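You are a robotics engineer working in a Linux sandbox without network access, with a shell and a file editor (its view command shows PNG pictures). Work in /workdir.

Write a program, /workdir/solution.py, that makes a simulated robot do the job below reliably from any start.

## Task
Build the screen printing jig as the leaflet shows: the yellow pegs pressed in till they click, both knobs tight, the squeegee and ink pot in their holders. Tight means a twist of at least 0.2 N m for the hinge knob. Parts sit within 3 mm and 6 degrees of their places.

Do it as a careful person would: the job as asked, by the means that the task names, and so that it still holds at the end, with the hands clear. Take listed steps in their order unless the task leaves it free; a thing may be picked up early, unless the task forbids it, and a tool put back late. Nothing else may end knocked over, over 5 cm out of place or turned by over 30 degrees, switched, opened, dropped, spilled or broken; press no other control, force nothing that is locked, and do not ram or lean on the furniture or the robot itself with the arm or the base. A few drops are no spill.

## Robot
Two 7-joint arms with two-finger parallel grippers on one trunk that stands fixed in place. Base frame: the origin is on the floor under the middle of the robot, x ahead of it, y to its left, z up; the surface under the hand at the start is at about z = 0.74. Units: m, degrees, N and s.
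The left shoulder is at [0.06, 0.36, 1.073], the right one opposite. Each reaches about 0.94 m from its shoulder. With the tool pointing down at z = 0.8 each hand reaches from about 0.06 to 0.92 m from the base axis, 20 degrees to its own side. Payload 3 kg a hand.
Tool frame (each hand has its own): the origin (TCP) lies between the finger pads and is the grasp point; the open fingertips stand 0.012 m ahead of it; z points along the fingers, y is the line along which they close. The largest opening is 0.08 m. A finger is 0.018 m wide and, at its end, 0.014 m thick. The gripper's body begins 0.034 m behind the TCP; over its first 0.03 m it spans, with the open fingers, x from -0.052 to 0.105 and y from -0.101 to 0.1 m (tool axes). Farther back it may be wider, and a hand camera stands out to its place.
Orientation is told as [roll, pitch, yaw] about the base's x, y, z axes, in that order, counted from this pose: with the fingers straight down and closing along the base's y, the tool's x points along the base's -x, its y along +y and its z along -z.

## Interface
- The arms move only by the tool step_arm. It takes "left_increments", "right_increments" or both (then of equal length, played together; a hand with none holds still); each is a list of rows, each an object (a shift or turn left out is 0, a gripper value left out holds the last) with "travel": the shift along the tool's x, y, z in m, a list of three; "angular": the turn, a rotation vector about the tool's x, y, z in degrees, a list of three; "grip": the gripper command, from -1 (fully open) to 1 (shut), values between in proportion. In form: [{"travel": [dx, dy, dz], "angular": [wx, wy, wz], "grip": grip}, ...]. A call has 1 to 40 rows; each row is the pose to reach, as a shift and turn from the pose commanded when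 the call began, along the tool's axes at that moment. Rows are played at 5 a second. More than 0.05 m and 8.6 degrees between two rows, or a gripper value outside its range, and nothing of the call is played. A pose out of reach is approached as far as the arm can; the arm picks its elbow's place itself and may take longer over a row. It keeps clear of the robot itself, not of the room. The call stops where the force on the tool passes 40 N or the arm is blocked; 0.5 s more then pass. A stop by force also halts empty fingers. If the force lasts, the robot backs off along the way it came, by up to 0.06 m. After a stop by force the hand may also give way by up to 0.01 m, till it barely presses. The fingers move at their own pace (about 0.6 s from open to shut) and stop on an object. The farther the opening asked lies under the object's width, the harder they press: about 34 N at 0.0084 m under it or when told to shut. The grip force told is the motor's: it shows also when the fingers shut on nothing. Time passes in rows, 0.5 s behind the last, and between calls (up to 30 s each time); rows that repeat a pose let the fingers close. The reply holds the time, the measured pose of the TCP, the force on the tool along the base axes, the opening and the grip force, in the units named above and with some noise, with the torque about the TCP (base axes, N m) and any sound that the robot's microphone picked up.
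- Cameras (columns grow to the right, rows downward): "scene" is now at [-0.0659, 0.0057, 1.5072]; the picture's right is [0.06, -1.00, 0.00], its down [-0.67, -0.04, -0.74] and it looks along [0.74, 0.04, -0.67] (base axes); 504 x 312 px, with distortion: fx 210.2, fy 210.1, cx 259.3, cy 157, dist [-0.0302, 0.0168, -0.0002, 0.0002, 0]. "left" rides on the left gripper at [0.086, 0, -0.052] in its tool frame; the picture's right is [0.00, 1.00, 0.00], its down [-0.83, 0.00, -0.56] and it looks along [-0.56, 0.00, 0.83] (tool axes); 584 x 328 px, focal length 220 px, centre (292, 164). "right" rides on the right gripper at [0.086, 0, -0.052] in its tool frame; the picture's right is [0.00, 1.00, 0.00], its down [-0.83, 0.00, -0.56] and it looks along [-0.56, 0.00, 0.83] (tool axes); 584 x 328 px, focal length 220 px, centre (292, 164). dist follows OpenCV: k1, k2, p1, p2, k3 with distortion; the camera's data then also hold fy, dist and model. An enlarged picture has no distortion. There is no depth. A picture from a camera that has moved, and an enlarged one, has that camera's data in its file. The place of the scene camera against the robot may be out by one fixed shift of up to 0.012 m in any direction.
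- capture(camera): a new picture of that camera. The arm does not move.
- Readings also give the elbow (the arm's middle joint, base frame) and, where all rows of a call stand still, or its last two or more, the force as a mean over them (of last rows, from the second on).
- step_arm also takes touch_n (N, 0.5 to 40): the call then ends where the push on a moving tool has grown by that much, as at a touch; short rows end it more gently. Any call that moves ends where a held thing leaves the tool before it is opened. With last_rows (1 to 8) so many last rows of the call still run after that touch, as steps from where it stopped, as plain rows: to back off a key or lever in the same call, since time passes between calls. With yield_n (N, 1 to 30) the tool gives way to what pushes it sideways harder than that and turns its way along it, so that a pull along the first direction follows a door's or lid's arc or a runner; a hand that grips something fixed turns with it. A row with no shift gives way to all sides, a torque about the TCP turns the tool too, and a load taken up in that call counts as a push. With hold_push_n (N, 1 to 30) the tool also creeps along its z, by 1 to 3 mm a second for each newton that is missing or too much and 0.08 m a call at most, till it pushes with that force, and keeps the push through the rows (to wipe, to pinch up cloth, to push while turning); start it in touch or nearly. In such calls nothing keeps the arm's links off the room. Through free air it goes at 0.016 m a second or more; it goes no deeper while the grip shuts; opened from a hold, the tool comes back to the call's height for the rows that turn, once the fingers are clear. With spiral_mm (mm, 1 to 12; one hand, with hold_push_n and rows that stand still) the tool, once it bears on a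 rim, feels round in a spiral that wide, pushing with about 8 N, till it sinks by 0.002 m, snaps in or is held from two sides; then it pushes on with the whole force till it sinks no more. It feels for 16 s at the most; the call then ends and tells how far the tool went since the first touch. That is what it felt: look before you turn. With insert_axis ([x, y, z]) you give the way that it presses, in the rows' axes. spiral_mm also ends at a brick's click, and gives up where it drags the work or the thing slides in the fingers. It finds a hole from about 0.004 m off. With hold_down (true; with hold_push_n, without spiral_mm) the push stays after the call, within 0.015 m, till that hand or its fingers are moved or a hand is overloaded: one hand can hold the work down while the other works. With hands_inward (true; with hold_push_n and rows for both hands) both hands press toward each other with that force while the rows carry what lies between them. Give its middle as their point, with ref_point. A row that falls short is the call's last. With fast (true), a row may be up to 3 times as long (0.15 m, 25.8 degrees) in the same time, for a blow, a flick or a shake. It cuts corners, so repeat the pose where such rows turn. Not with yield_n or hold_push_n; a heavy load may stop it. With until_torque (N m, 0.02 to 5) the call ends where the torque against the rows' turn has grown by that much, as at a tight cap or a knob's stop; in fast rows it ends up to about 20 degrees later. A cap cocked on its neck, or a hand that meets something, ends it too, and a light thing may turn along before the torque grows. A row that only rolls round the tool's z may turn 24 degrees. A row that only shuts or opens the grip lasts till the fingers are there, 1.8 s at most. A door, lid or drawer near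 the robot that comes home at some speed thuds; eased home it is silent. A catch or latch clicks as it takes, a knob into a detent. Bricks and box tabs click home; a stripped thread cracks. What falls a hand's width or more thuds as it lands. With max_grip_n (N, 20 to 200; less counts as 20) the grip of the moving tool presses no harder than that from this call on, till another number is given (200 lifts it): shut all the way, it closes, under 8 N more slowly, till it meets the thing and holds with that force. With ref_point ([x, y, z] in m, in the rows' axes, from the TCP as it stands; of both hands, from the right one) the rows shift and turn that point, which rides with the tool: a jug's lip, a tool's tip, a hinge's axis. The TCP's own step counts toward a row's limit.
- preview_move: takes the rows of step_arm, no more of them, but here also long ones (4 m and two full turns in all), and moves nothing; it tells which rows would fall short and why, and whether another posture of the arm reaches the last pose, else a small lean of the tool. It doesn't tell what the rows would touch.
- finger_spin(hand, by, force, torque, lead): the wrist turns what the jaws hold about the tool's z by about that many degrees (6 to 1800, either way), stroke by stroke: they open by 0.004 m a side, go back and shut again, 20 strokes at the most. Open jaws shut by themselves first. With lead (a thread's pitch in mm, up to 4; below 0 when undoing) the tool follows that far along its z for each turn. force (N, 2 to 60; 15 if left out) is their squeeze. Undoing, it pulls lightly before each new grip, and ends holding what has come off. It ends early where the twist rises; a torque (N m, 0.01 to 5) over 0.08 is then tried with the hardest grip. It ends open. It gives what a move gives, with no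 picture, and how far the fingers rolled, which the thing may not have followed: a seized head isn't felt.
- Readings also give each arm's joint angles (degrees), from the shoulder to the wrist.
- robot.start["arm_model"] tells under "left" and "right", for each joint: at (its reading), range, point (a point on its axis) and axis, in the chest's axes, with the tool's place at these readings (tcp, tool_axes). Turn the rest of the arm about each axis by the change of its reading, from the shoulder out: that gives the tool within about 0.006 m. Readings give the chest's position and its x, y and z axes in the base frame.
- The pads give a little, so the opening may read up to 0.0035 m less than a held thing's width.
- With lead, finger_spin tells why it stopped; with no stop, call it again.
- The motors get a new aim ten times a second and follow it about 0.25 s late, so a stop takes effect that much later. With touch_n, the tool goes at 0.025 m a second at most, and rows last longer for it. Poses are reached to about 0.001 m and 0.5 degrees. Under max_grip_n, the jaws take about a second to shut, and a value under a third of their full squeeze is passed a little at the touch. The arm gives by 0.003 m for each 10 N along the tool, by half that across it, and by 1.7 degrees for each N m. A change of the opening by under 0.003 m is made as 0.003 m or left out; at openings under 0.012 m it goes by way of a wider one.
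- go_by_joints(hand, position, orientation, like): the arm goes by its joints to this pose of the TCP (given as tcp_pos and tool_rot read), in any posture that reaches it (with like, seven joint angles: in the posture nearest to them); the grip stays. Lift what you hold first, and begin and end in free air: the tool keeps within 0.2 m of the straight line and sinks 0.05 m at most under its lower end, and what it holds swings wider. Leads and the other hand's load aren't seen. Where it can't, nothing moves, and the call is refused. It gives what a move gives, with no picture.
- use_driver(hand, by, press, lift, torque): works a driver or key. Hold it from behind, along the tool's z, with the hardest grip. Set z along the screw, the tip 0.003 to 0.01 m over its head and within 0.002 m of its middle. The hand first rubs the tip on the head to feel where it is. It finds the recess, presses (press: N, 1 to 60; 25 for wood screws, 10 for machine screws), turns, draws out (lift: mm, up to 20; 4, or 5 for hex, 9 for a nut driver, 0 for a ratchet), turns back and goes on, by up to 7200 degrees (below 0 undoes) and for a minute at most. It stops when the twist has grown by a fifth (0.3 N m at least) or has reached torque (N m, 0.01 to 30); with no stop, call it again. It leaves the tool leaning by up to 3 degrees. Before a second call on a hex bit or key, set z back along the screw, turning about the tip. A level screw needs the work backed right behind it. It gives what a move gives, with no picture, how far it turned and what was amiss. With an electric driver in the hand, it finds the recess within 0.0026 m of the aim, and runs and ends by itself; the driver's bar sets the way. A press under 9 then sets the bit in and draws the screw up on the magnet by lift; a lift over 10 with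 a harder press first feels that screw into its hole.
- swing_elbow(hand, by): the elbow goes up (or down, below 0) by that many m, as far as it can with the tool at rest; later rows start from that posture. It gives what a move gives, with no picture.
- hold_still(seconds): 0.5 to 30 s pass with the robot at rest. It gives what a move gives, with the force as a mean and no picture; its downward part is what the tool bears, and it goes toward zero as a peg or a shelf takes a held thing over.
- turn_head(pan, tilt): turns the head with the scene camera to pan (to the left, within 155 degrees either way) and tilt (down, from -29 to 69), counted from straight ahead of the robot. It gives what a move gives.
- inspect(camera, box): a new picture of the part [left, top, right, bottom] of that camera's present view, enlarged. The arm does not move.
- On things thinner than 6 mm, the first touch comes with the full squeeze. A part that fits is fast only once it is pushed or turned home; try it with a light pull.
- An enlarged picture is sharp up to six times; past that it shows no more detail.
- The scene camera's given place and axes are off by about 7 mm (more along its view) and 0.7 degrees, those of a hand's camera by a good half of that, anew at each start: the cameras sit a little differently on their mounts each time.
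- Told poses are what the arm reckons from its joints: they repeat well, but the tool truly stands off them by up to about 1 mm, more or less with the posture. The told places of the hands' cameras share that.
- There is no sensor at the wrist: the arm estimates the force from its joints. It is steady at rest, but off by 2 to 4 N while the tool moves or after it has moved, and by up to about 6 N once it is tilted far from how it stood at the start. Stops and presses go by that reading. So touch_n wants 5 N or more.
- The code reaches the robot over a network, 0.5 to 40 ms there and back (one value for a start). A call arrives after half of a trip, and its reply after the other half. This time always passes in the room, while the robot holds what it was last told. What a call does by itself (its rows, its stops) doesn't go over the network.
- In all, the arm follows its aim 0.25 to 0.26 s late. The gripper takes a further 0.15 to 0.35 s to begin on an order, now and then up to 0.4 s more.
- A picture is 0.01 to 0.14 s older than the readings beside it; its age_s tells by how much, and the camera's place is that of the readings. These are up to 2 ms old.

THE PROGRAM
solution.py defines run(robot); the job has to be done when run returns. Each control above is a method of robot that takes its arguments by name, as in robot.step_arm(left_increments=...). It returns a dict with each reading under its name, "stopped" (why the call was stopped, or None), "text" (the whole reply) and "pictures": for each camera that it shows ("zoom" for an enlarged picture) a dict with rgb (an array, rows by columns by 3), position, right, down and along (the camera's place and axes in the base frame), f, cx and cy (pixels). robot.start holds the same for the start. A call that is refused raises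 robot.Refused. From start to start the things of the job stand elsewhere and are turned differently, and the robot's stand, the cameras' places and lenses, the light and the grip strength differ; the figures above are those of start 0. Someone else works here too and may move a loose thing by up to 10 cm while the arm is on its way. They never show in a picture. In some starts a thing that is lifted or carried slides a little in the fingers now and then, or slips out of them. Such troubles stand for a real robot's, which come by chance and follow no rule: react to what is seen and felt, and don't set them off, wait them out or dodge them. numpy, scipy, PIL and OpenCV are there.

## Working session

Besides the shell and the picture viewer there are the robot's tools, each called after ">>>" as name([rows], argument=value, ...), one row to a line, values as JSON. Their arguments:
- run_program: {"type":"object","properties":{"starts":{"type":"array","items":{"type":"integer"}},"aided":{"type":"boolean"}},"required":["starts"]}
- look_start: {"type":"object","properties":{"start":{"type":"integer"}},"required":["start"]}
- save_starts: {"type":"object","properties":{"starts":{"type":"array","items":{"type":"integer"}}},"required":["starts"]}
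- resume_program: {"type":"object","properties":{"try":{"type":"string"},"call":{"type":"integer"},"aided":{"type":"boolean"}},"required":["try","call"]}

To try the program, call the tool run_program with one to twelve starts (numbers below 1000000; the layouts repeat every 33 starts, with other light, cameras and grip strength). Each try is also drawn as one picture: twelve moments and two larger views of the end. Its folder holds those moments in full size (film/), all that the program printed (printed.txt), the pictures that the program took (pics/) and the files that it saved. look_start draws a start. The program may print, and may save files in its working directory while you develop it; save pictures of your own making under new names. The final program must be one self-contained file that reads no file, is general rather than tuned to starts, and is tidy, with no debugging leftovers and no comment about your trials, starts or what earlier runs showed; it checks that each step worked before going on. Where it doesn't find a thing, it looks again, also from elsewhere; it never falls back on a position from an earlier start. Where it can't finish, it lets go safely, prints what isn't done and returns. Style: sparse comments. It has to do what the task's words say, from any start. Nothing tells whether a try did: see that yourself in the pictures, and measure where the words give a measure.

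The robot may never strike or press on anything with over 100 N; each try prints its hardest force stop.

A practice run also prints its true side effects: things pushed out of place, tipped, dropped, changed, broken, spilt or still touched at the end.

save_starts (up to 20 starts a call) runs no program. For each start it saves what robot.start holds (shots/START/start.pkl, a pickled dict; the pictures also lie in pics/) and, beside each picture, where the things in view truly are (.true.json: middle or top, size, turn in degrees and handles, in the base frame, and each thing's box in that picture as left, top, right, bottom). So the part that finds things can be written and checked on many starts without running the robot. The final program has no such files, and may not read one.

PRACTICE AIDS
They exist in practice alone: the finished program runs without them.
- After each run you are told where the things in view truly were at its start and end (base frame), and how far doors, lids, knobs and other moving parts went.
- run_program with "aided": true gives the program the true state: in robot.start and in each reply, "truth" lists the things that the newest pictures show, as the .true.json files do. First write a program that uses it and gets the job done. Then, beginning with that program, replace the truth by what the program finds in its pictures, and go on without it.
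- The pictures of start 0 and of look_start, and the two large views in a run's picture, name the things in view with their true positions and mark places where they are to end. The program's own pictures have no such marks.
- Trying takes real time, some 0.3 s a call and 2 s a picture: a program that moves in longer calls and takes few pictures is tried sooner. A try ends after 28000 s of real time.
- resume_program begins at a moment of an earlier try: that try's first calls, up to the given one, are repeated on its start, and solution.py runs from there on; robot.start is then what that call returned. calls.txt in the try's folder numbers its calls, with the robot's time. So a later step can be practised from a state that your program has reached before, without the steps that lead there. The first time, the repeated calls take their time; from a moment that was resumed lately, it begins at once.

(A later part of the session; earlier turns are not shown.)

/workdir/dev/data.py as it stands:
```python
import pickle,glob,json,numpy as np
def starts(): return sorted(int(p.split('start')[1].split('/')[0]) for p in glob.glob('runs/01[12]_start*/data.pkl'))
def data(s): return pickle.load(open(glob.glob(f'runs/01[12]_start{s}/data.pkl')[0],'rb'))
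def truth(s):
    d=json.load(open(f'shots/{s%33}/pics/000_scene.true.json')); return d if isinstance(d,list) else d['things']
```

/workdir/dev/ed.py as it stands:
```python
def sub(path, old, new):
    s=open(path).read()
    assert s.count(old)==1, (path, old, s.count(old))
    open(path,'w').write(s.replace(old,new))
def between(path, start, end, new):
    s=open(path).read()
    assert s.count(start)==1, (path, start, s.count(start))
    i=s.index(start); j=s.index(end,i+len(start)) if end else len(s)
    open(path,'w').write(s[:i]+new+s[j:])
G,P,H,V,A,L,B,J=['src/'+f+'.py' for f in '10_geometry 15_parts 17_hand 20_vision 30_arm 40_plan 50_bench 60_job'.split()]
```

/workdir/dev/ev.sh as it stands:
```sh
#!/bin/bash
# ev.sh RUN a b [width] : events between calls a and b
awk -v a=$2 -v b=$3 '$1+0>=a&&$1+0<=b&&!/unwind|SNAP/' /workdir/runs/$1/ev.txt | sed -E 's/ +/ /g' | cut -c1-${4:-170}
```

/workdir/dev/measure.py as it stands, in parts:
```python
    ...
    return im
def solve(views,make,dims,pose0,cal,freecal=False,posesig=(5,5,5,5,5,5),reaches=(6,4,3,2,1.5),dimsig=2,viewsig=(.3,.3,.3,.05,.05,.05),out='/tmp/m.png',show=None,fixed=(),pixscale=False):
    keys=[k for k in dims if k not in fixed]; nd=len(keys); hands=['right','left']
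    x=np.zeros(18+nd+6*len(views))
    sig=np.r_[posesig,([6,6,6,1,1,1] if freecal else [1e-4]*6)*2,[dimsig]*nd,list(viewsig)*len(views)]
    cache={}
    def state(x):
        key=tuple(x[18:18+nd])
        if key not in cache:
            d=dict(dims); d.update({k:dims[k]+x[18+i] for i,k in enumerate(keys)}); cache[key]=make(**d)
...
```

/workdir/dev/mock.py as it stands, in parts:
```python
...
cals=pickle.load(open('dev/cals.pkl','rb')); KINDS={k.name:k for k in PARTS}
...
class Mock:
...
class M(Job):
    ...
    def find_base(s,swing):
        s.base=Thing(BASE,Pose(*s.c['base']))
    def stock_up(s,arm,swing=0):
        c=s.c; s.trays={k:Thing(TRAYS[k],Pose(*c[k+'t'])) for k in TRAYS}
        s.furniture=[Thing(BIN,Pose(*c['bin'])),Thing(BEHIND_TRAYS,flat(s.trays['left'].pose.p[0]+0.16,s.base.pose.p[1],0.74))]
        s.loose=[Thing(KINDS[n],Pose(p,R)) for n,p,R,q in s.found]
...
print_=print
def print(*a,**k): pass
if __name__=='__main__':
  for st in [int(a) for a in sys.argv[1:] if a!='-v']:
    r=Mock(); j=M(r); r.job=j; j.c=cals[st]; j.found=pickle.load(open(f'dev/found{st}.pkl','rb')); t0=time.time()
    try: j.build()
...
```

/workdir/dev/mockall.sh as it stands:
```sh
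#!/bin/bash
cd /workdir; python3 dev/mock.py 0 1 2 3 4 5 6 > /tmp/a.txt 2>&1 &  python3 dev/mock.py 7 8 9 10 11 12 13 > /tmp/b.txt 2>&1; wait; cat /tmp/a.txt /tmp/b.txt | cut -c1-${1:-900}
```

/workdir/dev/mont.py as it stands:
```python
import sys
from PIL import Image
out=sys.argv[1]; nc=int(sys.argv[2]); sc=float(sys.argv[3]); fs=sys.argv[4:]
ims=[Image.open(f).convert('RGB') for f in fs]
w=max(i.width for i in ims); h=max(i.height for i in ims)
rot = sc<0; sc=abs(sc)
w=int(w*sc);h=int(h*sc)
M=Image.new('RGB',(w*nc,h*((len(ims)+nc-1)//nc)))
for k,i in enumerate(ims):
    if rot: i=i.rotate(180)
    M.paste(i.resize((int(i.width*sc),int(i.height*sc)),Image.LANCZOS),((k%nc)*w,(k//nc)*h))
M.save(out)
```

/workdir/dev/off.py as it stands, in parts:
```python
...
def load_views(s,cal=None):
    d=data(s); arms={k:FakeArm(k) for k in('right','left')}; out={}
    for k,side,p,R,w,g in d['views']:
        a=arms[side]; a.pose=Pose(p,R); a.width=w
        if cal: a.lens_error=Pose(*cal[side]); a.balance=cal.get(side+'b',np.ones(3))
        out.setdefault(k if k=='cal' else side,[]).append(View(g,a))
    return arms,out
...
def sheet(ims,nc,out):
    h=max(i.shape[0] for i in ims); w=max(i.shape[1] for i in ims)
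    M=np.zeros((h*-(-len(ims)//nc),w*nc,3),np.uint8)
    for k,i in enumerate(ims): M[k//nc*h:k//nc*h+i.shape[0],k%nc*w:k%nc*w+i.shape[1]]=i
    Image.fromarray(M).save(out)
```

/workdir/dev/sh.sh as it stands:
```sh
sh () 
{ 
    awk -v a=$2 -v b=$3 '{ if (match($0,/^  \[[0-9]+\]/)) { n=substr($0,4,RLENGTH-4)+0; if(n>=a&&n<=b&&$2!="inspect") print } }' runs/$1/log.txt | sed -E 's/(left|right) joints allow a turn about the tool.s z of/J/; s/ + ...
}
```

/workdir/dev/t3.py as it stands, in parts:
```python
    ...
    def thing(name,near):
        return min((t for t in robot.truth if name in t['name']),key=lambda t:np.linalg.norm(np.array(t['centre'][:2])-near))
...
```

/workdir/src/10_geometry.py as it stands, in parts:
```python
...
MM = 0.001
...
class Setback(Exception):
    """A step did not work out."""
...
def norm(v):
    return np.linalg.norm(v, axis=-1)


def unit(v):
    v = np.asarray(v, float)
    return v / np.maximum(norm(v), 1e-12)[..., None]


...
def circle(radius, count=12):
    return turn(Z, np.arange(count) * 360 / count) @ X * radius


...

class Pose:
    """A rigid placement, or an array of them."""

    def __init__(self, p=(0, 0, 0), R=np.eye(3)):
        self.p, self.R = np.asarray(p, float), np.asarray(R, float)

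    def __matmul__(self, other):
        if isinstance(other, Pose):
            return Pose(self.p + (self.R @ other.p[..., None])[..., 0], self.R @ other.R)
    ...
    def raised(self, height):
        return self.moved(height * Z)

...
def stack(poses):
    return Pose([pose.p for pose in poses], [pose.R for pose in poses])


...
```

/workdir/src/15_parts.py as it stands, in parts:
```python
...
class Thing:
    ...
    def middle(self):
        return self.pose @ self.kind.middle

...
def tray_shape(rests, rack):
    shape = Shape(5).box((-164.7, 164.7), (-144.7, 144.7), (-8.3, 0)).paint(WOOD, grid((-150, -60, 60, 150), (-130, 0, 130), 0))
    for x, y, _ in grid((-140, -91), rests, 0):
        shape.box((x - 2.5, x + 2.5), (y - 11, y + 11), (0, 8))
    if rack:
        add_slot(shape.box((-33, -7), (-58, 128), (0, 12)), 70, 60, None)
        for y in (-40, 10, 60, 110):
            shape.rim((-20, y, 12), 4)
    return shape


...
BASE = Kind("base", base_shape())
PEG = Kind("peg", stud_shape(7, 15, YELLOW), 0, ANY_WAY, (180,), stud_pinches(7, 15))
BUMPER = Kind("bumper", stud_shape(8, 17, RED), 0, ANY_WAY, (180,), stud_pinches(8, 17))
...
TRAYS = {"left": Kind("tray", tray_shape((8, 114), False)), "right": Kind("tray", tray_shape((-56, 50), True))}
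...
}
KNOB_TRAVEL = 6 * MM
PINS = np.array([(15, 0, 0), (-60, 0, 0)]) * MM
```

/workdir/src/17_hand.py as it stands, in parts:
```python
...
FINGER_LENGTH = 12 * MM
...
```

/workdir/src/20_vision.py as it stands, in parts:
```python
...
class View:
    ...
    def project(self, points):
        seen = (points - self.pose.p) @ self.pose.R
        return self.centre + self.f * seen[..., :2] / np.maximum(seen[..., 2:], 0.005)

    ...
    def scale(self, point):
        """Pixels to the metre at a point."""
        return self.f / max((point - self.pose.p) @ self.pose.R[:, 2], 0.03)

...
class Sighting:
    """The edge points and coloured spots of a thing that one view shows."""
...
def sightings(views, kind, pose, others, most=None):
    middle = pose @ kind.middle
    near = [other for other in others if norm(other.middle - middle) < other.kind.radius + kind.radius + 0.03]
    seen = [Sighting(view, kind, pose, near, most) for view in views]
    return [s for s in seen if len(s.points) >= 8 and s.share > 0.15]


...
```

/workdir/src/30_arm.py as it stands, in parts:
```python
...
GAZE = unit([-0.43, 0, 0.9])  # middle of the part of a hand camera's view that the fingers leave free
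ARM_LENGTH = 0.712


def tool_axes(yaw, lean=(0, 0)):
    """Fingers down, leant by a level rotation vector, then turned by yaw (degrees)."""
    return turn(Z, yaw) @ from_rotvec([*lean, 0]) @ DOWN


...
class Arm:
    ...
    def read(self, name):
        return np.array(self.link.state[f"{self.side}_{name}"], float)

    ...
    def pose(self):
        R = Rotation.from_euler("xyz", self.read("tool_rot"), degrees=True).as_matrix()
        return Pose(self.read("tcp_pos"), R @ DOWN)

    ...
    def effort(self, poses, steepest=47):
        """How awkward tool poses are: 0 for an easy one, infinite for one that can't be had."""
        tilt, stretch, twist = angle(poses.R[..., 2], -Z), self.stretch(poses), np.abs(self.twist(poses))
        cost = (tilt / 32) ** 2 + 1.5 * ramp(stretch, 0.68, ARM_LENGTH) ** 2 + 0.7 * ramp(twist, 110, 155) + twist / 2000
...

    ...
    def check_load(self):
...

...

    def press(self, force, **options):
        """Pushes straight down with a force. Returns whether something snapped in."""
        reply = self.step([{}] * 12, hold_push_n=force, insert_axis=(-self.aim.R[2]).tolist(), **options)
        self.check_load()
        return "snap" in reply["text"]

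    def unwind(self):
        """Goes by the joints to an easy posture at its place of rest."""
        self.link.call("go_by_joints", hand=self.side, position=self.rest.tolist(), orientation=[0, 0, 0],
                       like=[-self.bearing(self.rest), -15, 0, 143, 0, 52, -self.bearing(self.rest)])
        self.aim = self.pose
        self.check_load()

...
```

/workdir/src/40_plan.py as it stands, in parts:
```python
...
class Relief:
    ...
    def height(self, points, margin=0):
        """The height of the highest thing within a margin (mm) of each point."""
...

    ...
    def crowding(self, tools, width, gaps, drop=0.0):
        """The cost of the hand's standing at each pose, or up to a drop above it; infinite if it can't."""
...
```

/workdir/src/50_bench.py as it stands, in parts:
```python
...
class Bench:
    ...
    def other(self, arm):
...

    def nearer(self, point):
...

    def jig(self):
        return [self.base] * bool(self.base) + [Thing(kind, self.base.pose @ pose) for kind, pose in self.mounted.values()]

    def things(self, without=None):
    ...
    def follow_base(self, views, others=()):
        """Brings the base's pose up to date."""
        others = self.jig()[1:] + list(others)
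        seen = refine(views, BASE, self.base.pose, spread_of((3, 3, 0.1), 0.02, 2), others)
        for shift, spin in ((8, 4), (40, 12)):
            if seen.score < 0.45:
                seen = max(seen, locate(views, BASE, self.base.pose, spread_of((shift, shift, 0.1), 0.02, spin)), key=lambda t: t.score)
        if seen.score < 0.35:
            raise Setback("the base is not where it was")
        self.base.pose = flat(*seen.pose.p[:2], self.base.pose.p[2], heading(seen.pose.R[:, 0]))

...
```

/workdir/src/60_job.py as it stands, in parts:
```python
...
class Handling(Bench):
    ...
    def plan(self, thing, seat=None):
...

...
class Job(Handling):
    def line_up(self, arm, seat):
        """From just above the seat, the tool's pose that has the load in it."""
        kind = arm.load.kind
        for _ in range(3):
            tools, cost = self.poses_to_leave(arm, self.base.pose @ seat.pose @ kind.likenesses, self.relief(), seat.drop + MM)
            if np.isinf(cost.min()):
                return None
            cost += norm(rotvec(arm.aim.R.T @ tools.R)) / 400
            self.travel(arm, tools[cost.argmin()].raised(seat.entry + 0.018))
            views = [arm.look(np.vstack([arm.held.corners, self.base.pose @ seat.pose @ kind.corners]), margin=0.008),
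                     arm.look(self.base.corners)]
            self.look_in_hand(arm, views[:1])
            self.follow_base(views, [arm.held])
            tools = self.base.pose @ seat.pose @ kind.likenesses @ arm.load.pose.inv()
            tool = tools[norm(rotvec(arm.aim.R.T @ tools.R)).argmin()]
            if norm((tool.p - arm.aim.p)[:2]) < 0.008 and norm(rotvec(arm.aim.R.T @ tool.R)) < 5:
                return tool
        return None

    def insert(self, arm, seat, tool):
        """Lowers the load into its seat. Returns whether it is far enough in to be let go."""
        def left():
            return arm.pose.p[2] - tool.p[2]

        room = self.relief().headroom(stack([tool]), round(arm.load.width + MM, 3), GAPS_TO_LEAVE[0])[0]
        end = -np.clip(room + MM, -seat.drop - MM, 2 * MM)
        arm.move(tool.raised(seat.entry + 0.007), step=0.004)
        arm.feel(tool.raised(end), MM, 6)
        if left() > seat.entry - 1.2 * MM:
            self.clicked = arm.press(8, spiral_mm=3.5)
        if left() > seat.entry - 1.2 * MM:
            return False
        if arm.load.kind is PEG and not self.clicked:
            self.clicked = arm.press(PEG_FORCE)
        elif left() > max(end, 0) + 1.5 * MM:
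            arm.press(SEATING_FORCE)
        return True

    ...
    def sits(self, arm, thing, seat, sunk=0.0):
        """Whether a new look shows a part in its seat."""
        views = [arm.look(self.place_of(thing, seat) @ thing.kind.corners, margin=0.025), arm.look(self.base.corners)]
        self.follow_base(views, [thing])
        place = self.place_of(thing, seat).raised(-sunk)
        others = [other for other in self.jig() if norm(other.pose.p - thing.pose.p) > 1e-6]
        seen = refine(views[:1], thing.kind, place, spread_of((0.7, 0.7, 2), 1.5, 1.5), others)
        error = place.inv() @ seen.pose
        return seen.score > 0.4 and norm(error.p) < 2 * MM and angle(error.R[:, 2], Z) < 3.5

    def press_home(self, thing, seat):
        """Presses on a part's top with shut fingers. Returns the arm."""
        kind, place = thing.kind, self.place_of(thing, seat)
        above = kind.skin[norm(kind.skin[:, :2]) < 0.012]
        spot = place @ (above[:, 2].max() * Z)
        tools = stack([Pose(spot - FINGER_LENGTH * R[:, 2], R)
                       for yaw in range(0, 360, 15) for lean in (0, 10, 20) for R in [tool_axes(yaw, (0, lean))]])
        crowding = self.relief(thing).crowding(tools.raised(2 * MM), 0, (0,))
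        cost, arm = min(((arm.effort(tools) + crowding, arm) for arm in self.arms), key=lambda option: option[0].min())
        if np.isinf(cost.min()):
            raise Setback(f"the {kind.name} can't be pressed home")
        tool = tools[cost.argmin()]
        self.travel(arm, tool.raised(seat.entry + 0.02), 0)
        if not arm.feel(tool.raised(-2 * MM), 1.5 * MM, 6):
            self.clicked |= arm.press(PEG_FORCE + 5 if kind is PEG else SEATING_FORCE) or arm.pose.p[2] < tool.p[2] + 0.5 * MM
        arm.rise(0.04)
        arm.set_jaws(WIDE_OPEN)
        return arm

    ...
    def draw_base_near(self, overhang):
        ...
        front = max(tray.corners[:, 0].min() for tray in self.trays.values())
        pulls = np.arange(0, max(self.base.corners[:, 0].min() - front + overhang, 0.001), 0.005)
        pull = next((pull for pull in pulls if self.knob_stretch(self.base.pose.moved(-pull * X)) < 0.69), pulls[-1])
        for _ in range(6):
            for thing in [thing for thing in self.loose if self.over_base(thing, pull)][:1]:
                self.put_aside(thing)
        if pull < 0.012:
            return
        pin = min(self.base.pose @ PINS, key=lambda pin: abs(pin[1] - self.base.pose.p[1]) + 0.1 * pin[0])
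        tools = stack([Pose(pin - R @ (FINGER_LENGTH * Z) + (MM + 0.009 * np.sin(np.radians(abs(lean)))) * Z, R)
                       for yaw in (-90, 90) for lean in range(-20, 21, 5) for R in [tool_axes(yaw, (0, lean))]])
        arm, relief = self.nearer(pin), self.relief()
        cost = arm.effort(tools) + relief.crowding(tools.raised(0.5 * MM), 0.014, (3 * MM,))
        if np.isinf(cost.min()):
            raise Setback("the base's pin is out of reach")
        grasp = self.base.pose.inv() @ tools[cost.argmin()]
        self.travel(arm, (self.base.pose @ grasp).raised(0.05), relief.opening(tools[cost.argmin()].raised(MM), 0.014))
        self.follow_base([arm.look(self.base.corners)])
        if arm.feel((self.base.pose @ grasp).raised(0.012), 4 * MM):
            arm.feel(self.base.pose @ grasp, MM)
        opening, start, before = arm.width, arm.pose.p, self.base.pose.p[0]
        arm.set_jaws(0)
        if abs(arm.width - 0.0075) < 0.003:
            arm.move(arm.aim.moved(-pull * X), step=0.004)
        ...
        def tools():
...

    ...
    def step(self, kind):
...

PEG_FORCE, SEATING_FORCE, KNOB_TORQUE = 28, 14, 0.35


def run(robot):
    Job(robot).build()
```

```bash
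cd /workdir && python3 - <<'E'
exec(open('dev/ed.py').read())
between(A,'    def press(self, force, **options):','    def unwind(self):','''    def press(self, force, floor=0.0, pace=2 * MM):
        """Pushes straight down till a snap, a force or a height. Returns whether something snapped in."""
        start, inward = self.pose, unit((self.shoulder - self.aim.p) * (1, 1, 0))
        told, aside, snapped = start.p, np.zeros(3), False
        for _ in range(30):
            load, at = self.read("ft_force"), self.pose.p
            if snapped or load[2] > force or at[2] < floor:
                break
            aside += 0.5 * SAG * beyond(load * (1, 1, 0), 3) - 0.4 * beyond((at - start.p) * (1, 1, 0), 0.7 * MM)
            down = min(np.clip(SAG * (force + 2 - load[2]), MM, pace), at[2] - floor + MM)
            goal = np.r_[start.p[:2], told[2] - down] + aside + inward * DRIFT * (max(load[2], 0) + 2)
            snapped = "snap" in self.step([{"travel": ((goal - told) @ start.R).tolist()}])["text"]
            told = self.pose.p if self.hindered else goal
        self.step([{"travel": ((self.pose.p - told) @ start.R).tolist()}])
        self.aim = self.pose
        self.check_load()
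        return snapped

    def grope(self):
        """Feels round for a hole that the load has just missed. Returns whether it snapped in."""
        reply = self.step([{}] * 12, hold_push_n=8, spiral_mm=3.5, insert_axis=(-self.aim.R[2]).tolist())
        self.check_load()
        return "snap" in reply["text"]

''')
sub(A,'ARM_LENGTH = 0.712\n','ARM_LENGTH = 0.712\nSAG, DRIFT = 0.3 * MM, 0.11 * MM  # how far a newton from below takes the tool up, and away from the shoulder\n')
sub(G,'class Pose:','''def beyond(v, limit):
    """The part of a vector that exceeds a length."""
    return unit(v) * max(norm(v) - limit, 0)


class Pose:''')
sub(J,"self.clicked = arm.press(8, spiral_mm=3.5)","self.clicked = arm.grope()")
sub(J,'''        if arm.load.kind is PEG and not self.clicked:
            self.clicked = arm.press(PEG_FORCE)
        elif left() > max(end, 0) + 1.5 * MM:
            arm.press(SEATING_FORCE)
''','''        if arm.load.kind in PUSH_FITS:
            self.clicked = self.clicked or arm.press(FIRM_PUSH)
        elif left() > max(end, 0) + 1.5 * MM:
            arm.press(LIGHT_PUSH, tool.p[2] + end, 4 * MM)
''')
sub(J,"self.clicked |= arm.press(PEG_FORCE + 5 if kind is PEG else SEATING_FORCE) or arm.pose.p[2] < tool.p[2] + 0.5 * MM",
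"self.clicked |= arm.press(FIRM_PUSH if kind in PUSH_FITS else LIGHT_PUSH) or arm.pose.p[2] < tool.p[2] + 0.5 * MM")
sub(J,"PEG_FORCE, SEATING_FORCE, KNOB_TORQUE = 28, 14, 0.35\n\n\n","")
sub(P,"KNOB_TRAVEL = 6 * MM\n","KNOB_TRAVEL, KNOB_TORQUE = 6 * MM, 0.35\nPUSH_FITS, FIRM_PUSH, LIGHT_PUSH = (PEG, BUMPER), 31, 14\n")
sub(J,"others = [other for other in self.jig() if norm(other.pose.p - thing.pose.p) > 1e-6]","others = self.jig(seat)")
sub(B,'''    def jig(self):
        return [self.base] * bool(self.base) + [Thing(kind, self.base.pose @ pose) for kind, pose in self.mounted.values()]
''','''    def jig(self, without=None):
        parts = [Thing(kind, self.base.pose @ pose) for seat, (kind, pose) in self.mounted.items() if seat is not without]
        return [self.base] * bool(self.base) + parts
''')
sub(B,'''        others = self.jig()[1:] + list(others)
        seen =''','''        others = self.jig()[1:] + list(others)
        if sum(s.share for s in sightings(views, BASE, self.base.pose, others)) < 0.2:
            return
        seen =''')
between(J,"        pin = min(self.base.pose @ PINS","        if np.isinf(cost.min()):\n            raise Setback(\"the base's pin",'''        tools = stack([Pose(pin - R @ (FINGER_LENGTH * Z) + (MM + 0.009 * np.sin(np.radians(abs(lean)))) * Z, R)
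                       for pin in self.base.pose @ PINS for yaw in (-90, 90) for lean in range(-20, 21, 5)
                       for R in [tool_axes(yaw, (0, lean))]])
        arm, relief = self.nearer(self.base.pose.p), self.relief()
        cost = (arm.effort(tools) + relief.crowding(tools.raised(0.5 * MM), 0.014, (3 * MM,))
                + 40 * np.abs(tools.p[:, 1] - self.base.pose.p[1]) + 4 * tools.p[:, 0])
''')
E
cat > dev/o_top.py <<'E'
import sys; sys.argv=sys.argv[:1]+sys.argv[1:]
exec(open('dev/mock.py').read().split("if __name__")[0])
def top(j,thing,half=0.09,k=3):
    r=j.relief(); c=((thing.middle[:2]-r.CORNER)/MM).astype(int); h=int(half/MM)
    m=r.maps[0][c[0]-h:c[0]+h,c[1]-h:c[1]+h][::-1,::-1]
    im=cv2.applyColorMap(np.uint8(np.clip((m-0.74)/0.04,0,1)*255),cv2.COLORMAP_TURBO); im=cv2.resize(im,None,fx=k,fy=k,interpolation=cv2.INTER_NEAREST)
    cv2.circle(im,(h*k,h*k),3,(255,255,255),-1); return im
ims=[]
for a in sys.argv[1:]:
    st,name=a.split(':'); st=int(st)
    r=Mock(); j=M(r); r.job=j; j.c=cals[st]; j.found=pickle.load(open(f'dev/found{st}.pkl','rb')); j.find_base(0); j.stock_up(None)
    for t in j.loose:
        if t.kind.name==name:
            p=j.plan(t)
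            print_(st,name,t.middle,t.pose.R[:,2],p.route,p.cost)
            if not p.route or p.cost>7:
                im=top(j,t,k=2); cv2.putText(im,f'{st} {name} {p.cost:.0f}',(5,20),0,0.6,(255,255,255),2); ims.append(im)
cv2.imwrite('/tmp/m.png',np.hstack(ims))
E
python3 dev/o_top.py 5:peg 8:peg 12:peg 13:keeper 1:shim; dev/ev.sh 015_start11 105 122; . dev/sh.sh; sh 015_start11 113 117 200
```

```text
5 peg [ 0.713 -0.333  0.764] [-0.001  0.     1.   ] set down 3.665665529075198
5 peg [ 0.696 -0.238  0.757] [-0.329 -0.944  0.03 ] None inf
5 peg [ 0.677 -0.306  0.757] [-0.631  0.771  0.085] set down 4.294177475000368
8 peg [ 0.798 -0.29   0.755] [-0.253 -0.967  0.004] set down 6.392160225380046
8 peg [ 0.729 -0.372  0.755] [-0.692 -0.722  0.017] set down 4.113678421285377
8 peg [ 0.771 -0.385  0.763] [-0.007  0.016  1.   ] set down 3.3232717921874855
12 peg [ 0.688 -0.167  0.755] [ 0.343 -0.939  0.011] set down 4.616557734911456
12 peg [ 0.753 -0.212  0.755] [ 0.711 -0.702 -0.032] None inf
12 peg [ 0.764 -0.123  0.755] [-0.792  0.607  0.062] set down 3.9049019133557374
13 keeper [0.692 0.112 0.751] [0.007 0.04  0.999] None inf
13 keeper [ 0.628 -0.226  0.751] [ 0.002 -0.009  1.   ] set down 4.118173342016206
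1 shim [0.726 0.371 0.752] [-0.007  0.006  1.   ] set down 6.349818114559263
1 shim [ 0.627 -0.401  0.76 ] [0.001 0.011 1.   ] set down 3.0212848633527756
106 t227 = follow_base base[666.5 -50.6 772.8] y0.3 t0.0 s0.63 e[-0.5 0.4 -0.2] 
106 t227 = sits True peg[683.5 -13.9 758.5] y-179.7 t0.8 s0.91 e[-0.5 1.1 0.5] 
112 t240 = examine peg[620.3 -437.8 755.0] y-7.3 t90.0 s0.83 e[0.3 1.2 0.0] 
112 t240 > pick peg[620.3 -437.8 755.0] y-7.3 t90.0 s0.83 e[0.3 1.2 0.0] R hand over c4.8 w7 tilt0 at[-7 0 -3] z[1.0 0.0 0.0]
116 t248 ! pick something is in the way of the fingers at the peg peg[619.9 -437.5 755.0] y-7.4 t90.4 s0.92 e[-0.1 1.5 -0.0]
116 t248 > recover 
120 t255 = follow_base base[667.1 -50.8 772.8] y0.2 t0.0 s0.89 e[0.1 0.2 -0.2] 
 [113] t243(2.1) r step_a8 [ 605.7 -436.2 801.7] [-0.1 0.3 -7.4] F [-0.2 -1.1 0.9] T [-0.05 -0.08 0.01] w12.9 g0 q17,30,-23,125,23,29,-17 stops so far: 1, the hardest at 40 N
 [115] t245(1.3) r step_a6 {'touch_n': 7} [ 605.1 -436.1 784.4] [-0.1 0.3 -7.5] F [-0.5 0.9 1.2] T [-0.22 -0.13 0.07] w12.9 g0 q15,32,-21,125,25,27,-18 stops so far: 1, the hardest at 40 N
 [116] t248(3.4) r step_a13 {'touch_n': 7} [ 605.8 -435.5 768.4] [-0.1 0.3 -7.5] F [-0.3 0. 1.6] T [-0.11 -0.11 -0.04] w12.9 g0 q14,34,-20,124,26,26,-18 stops so far: 1, the hardest at 40 N | stopped 
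 [117] t249(3.0) r step_a1 [ 605.8 -435.4 768.4] [-0.1 0.3 -7.4] F [-0.9 0. 1.8] T [-0.11 -0.18 -0.08] w21.1 g0 q14,34,-20,124,26,26,-18 stops so far: 1, the hardest at 40 N
```

View /tmp/m.png

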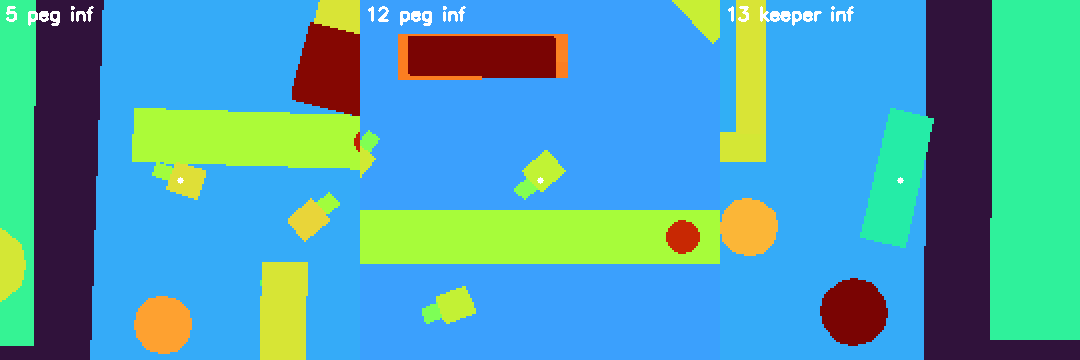

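```bash
cd /workdir && dev/ev.sh 015_start11 121 135; python3 dev/mont.py /tmp/m.png 2 0.8 runs/015_start11/ov/0116_fail_pick.jpg runs/015_start11/ov/0112_exam.jpg
```

```text
126 t266 = examine peg[620.3 -437.8 755.0] y-7.3 t90.0 s0.85 e[0.3 1.2 0.0] 
126 t266 > pick peg[620.3 -437.8 755.0] y-7.3 t90.0 s0.85 e[0.3 1.2 0.0] R hand over c4.8 w7 tilt0 at[-7 0 -3] z[1.0 0.0 0.0]
131 t276 = grip w5.8 peg[620.1 -437.7 755.0] y-7.4 t90.3 s0.89 e[0.1 0.3 0.0] 
133 t278 > hand_over R seat[-63 36 -9]
134 t278 = look_in_hand hidden in [-3.5 0.0 6.5][-0.0 -90.3 0.0] 
135 t278 = meeting [672.7 0.0 844.7] yaw90 tilt45 
```

View /tmp/m.png

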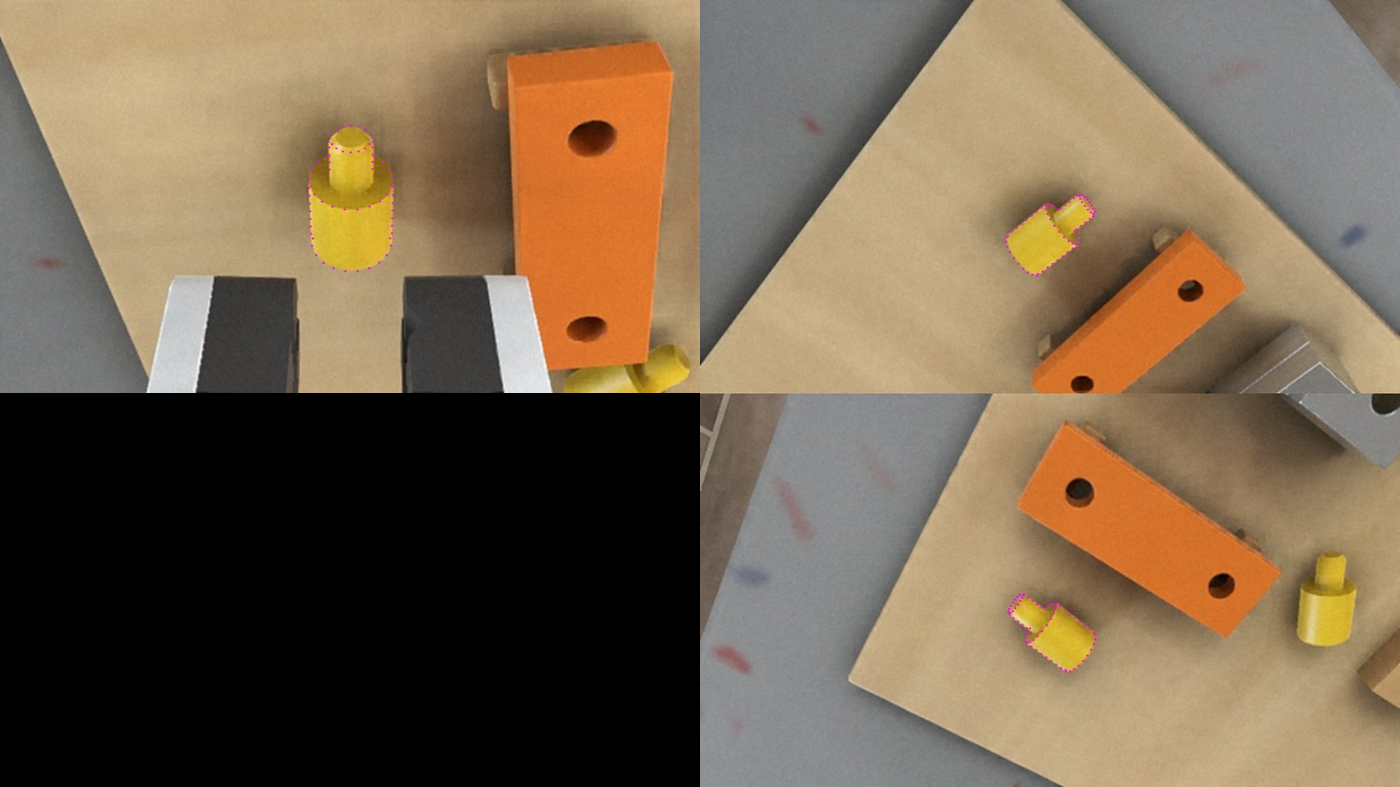

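```bash
cd /workdir && cat dev/off.py; cat dev/o_crop.py
```

```text
import sys,time,pickle; sys.path.insert(0,'dev')
from data import *
from PIL import Image
for f in sorted(glob.glob('src/[12]*.py')): exec(compile(open(f).read(),f,'exec'))
np.set_printoptions(precision=2,suppress=True,linewidth=200)
cv2.setNumThreads(1)
class FakeArm:
    def __init__(s,side): s.side=side; s.lens_error=Pose(); s.balance=np.ones(3); s.sign=1 if side=='left' else -1
def load_views(s,cal=None):
    d=data(s); arms={k:FakeArm(k) for k in('right','left')}; out={}
    for k,side,p,R,w,g in d['views']:
        a=arms[side]; a.pose=Pose(p,R); a.width=w
        if cal: a.lens_error=Pose(*cal[side]); a.balance=cal.get(side+'b',np.ones(3))
        out.setdefault(k if k=='cal' else side,[]).append(View(g,a))
    return arms,out
def draw(v,things,s=1.0,crop=None):
    im=cv2.resize(v.rgb,None,fx=s,fy=s,interpolation=cv2.INTER_CUBIC)
    for t in things:
        S=Sighting(v,t.kind,t.pose)
        for q in v.project(t.pose@S.points): cv2.circle(im,(int((q[0]+.5)*s*16-8),int((q[1]+.5)*s*16-8)),12,(255,0,255),-1,cv2.LINE_AA,4)
    return im
def sheet(ims,nc,out):
    h=max(i.shape[0] for i in ims); w=max(i.shape[1] for i in ims)
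    M=np.zeros((h*-(-len(ims)//nc),w*nc,3),np.uint8)
    for k,i in enumerate(ims): M[k//nc*h:k//nc*h+i.shape[0],k%nc*w:k%nc*w+i.shape[1]]=i
    Image.fromarray(M).save(out)
exec(open('dev/off.py').read())
cals=pickle.load(open('dev/cals.pkl','rb'))
ims=[]; KINDS={k.name:k for k in PARTS}
for a in sys.argv[1:]:
    s,side,name=a.split(','); s=int(s); side={'l':'left','r':'right'}[side]
    arms,V=load_views(s,cals[s]); by=cals[s]['base'][0][1]
    n,p,R,q=[f for f in pickle.load(open(f'dev/found{s}.pkl','rb')) if f[0].startswith(name) and (f[1][1]>by)==(side=='left')][0]
    t=Thing(KINDS[n],Pose(p,R))
    for v in V[side]:
        c=v.project(t.middle); k=150/(t.kind.radius*1.15*v.scale(t.middle)); M=np.c_[k*np.eye(2),150-k*c]
        im=cv2.warpAffine(v.rgb,M,(300,300),flags=cv2.INTER_CUBIC); im2=im.copy()
        S=Sighting(v,t.kind,t.pose)
        for q in v.project(t.pose@S.points)*k+M[:,2]: cv2.circle(im2,(int(q[0]*16),int(q[1]*16)),16,(255,0,255),-1,cv2.LINE_AA,4)
        ims+=[im,im2]
sheet(ims,6,'pics/a.png')
```

```bash
cd /workdir && sed -i 's/shape.box((x - 2.5, x + 2.5), (y - 11, y + 11), (0, 8))/shape.box((x - 2.5, x + 2.5), (y - 14, y + 14), (0, 8))/' src/15_parts.py && cat > dev/o_rest.py <<'E'
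exec(open('dev/off.py').read())
cals=pickle.load(open('dev/cals.pkl','rb')); ims=[]
for s,side,pts in ((9,'right',[(-115,-56,0),(-115,50,0)]),(9,'left',[(-115,8,0),(-115,114,0)]),(10,'right',[(-20,120,0),(70,60,0)])):
    arms,V=load_views(s,cals[s]); t=Thing(TRAYS[side],Pose(*cals[s][side+'t']))
    for p in pts:
      for v in V[side][:2]:
        m=t.pose@(np.array(p)*MM); c=v.project(m); k=200/(0.05*v.scale(m)); M=np.c_[k*np.eye(2),200-k*c]
        im=cv2.warpAffine(v.rgb,M,(400,400),flags=cv2.INTER_CUBIC); S=Sighting(v,t.kind,t.pose)
        for q in v.project(t.pose@S.points)*k+M[:,2]: cv2.circle(im,(int(q[0]*16),int(q[1]*16)),20,(255,0,255),-1,cv2.LINE_AA,4)
        ims.append(im)
sheet(ims,4,'/tmp/m.png')
E
python3 dev/o_rest.py
```

```text
(no output)
```

View /tmp/m.png

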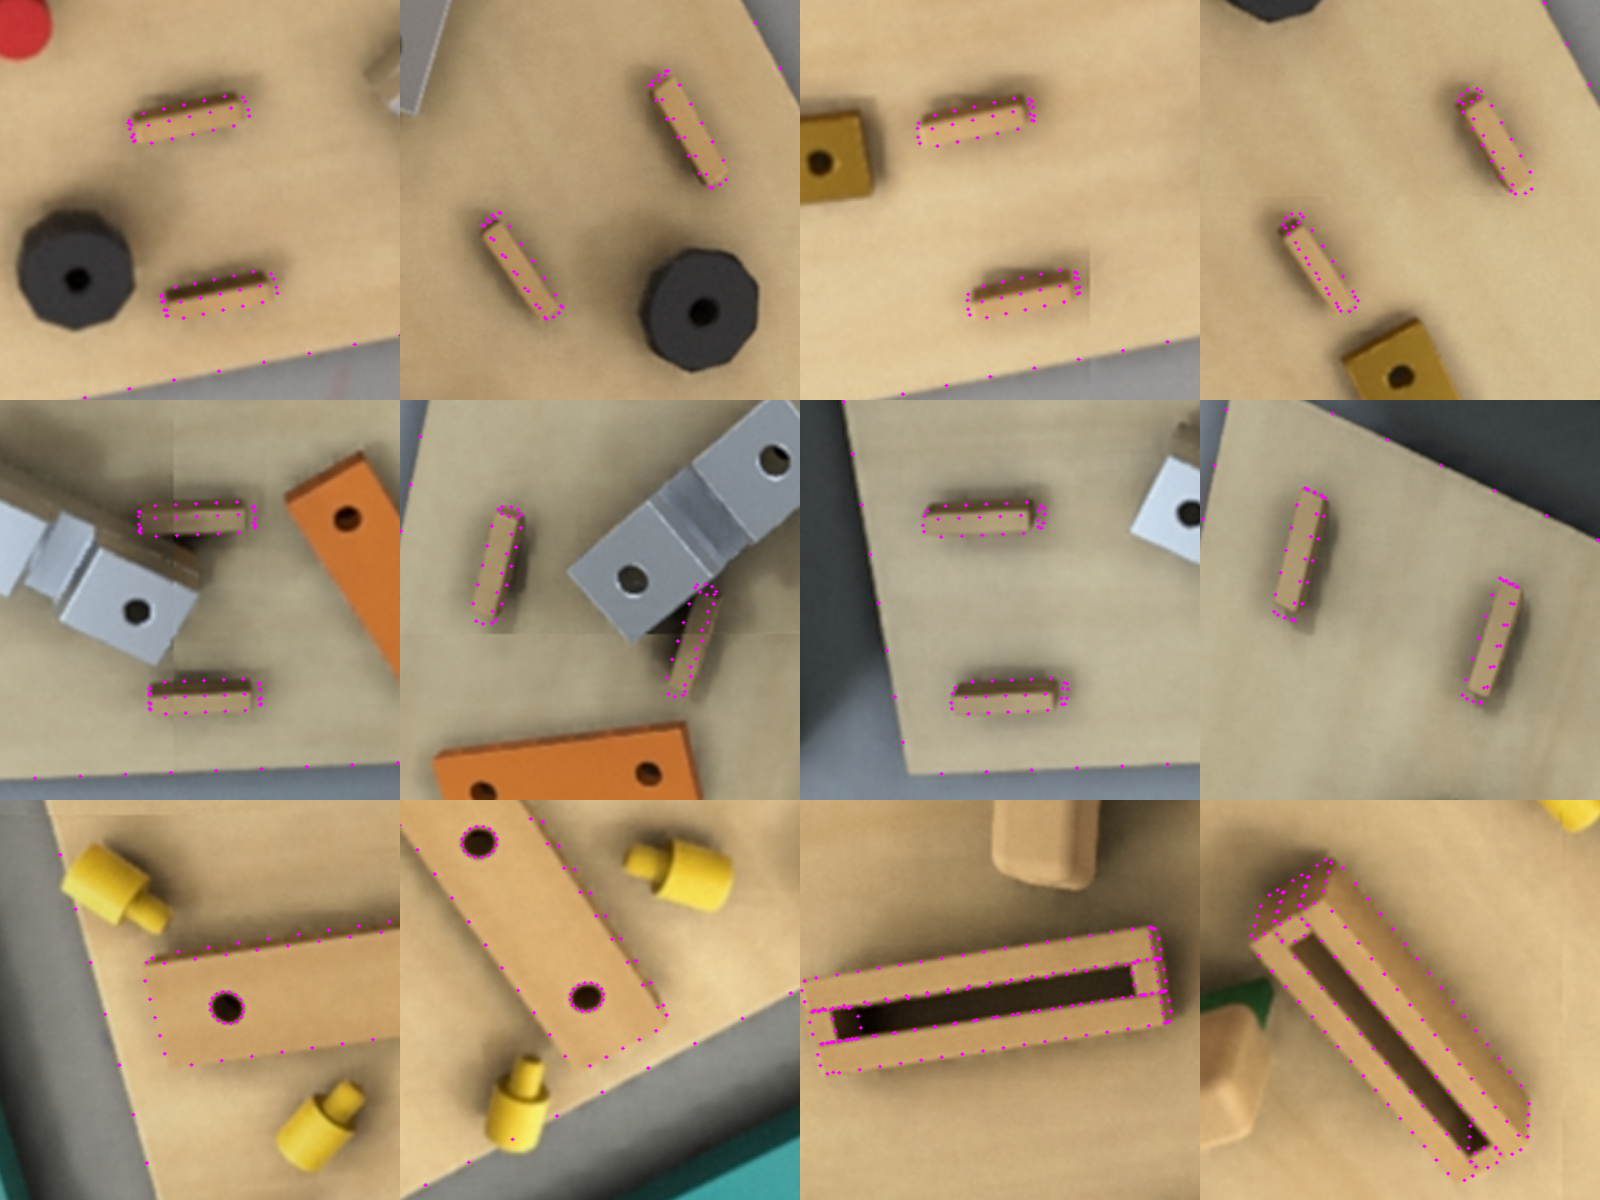

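```bash
cd /workdir && sed -i 's/(y - 14, y + 14), (0, 8))/(y - 13.3, y + 13.3), (0, 8))/' src/15_parts.py && ls runs/015_start3/film | tr '\n' ' '; python3 -c "
from PIL import Image
im=Image.open('runs/015_start3/film.png'); print(im.size); w,h=im.size; im.crop((0,int(h*0.58),w,h)).save('/tmp/m.png')"
```

```text
00_0s.png 01_33s.png 02_73s.png 03_141s.png 04_205s.png 05_293s.png 06_453s.png 07_630s.png 08_822s.png 09_965s.png 10_1195s.png 11_1423s.png (1280, 1000)
```

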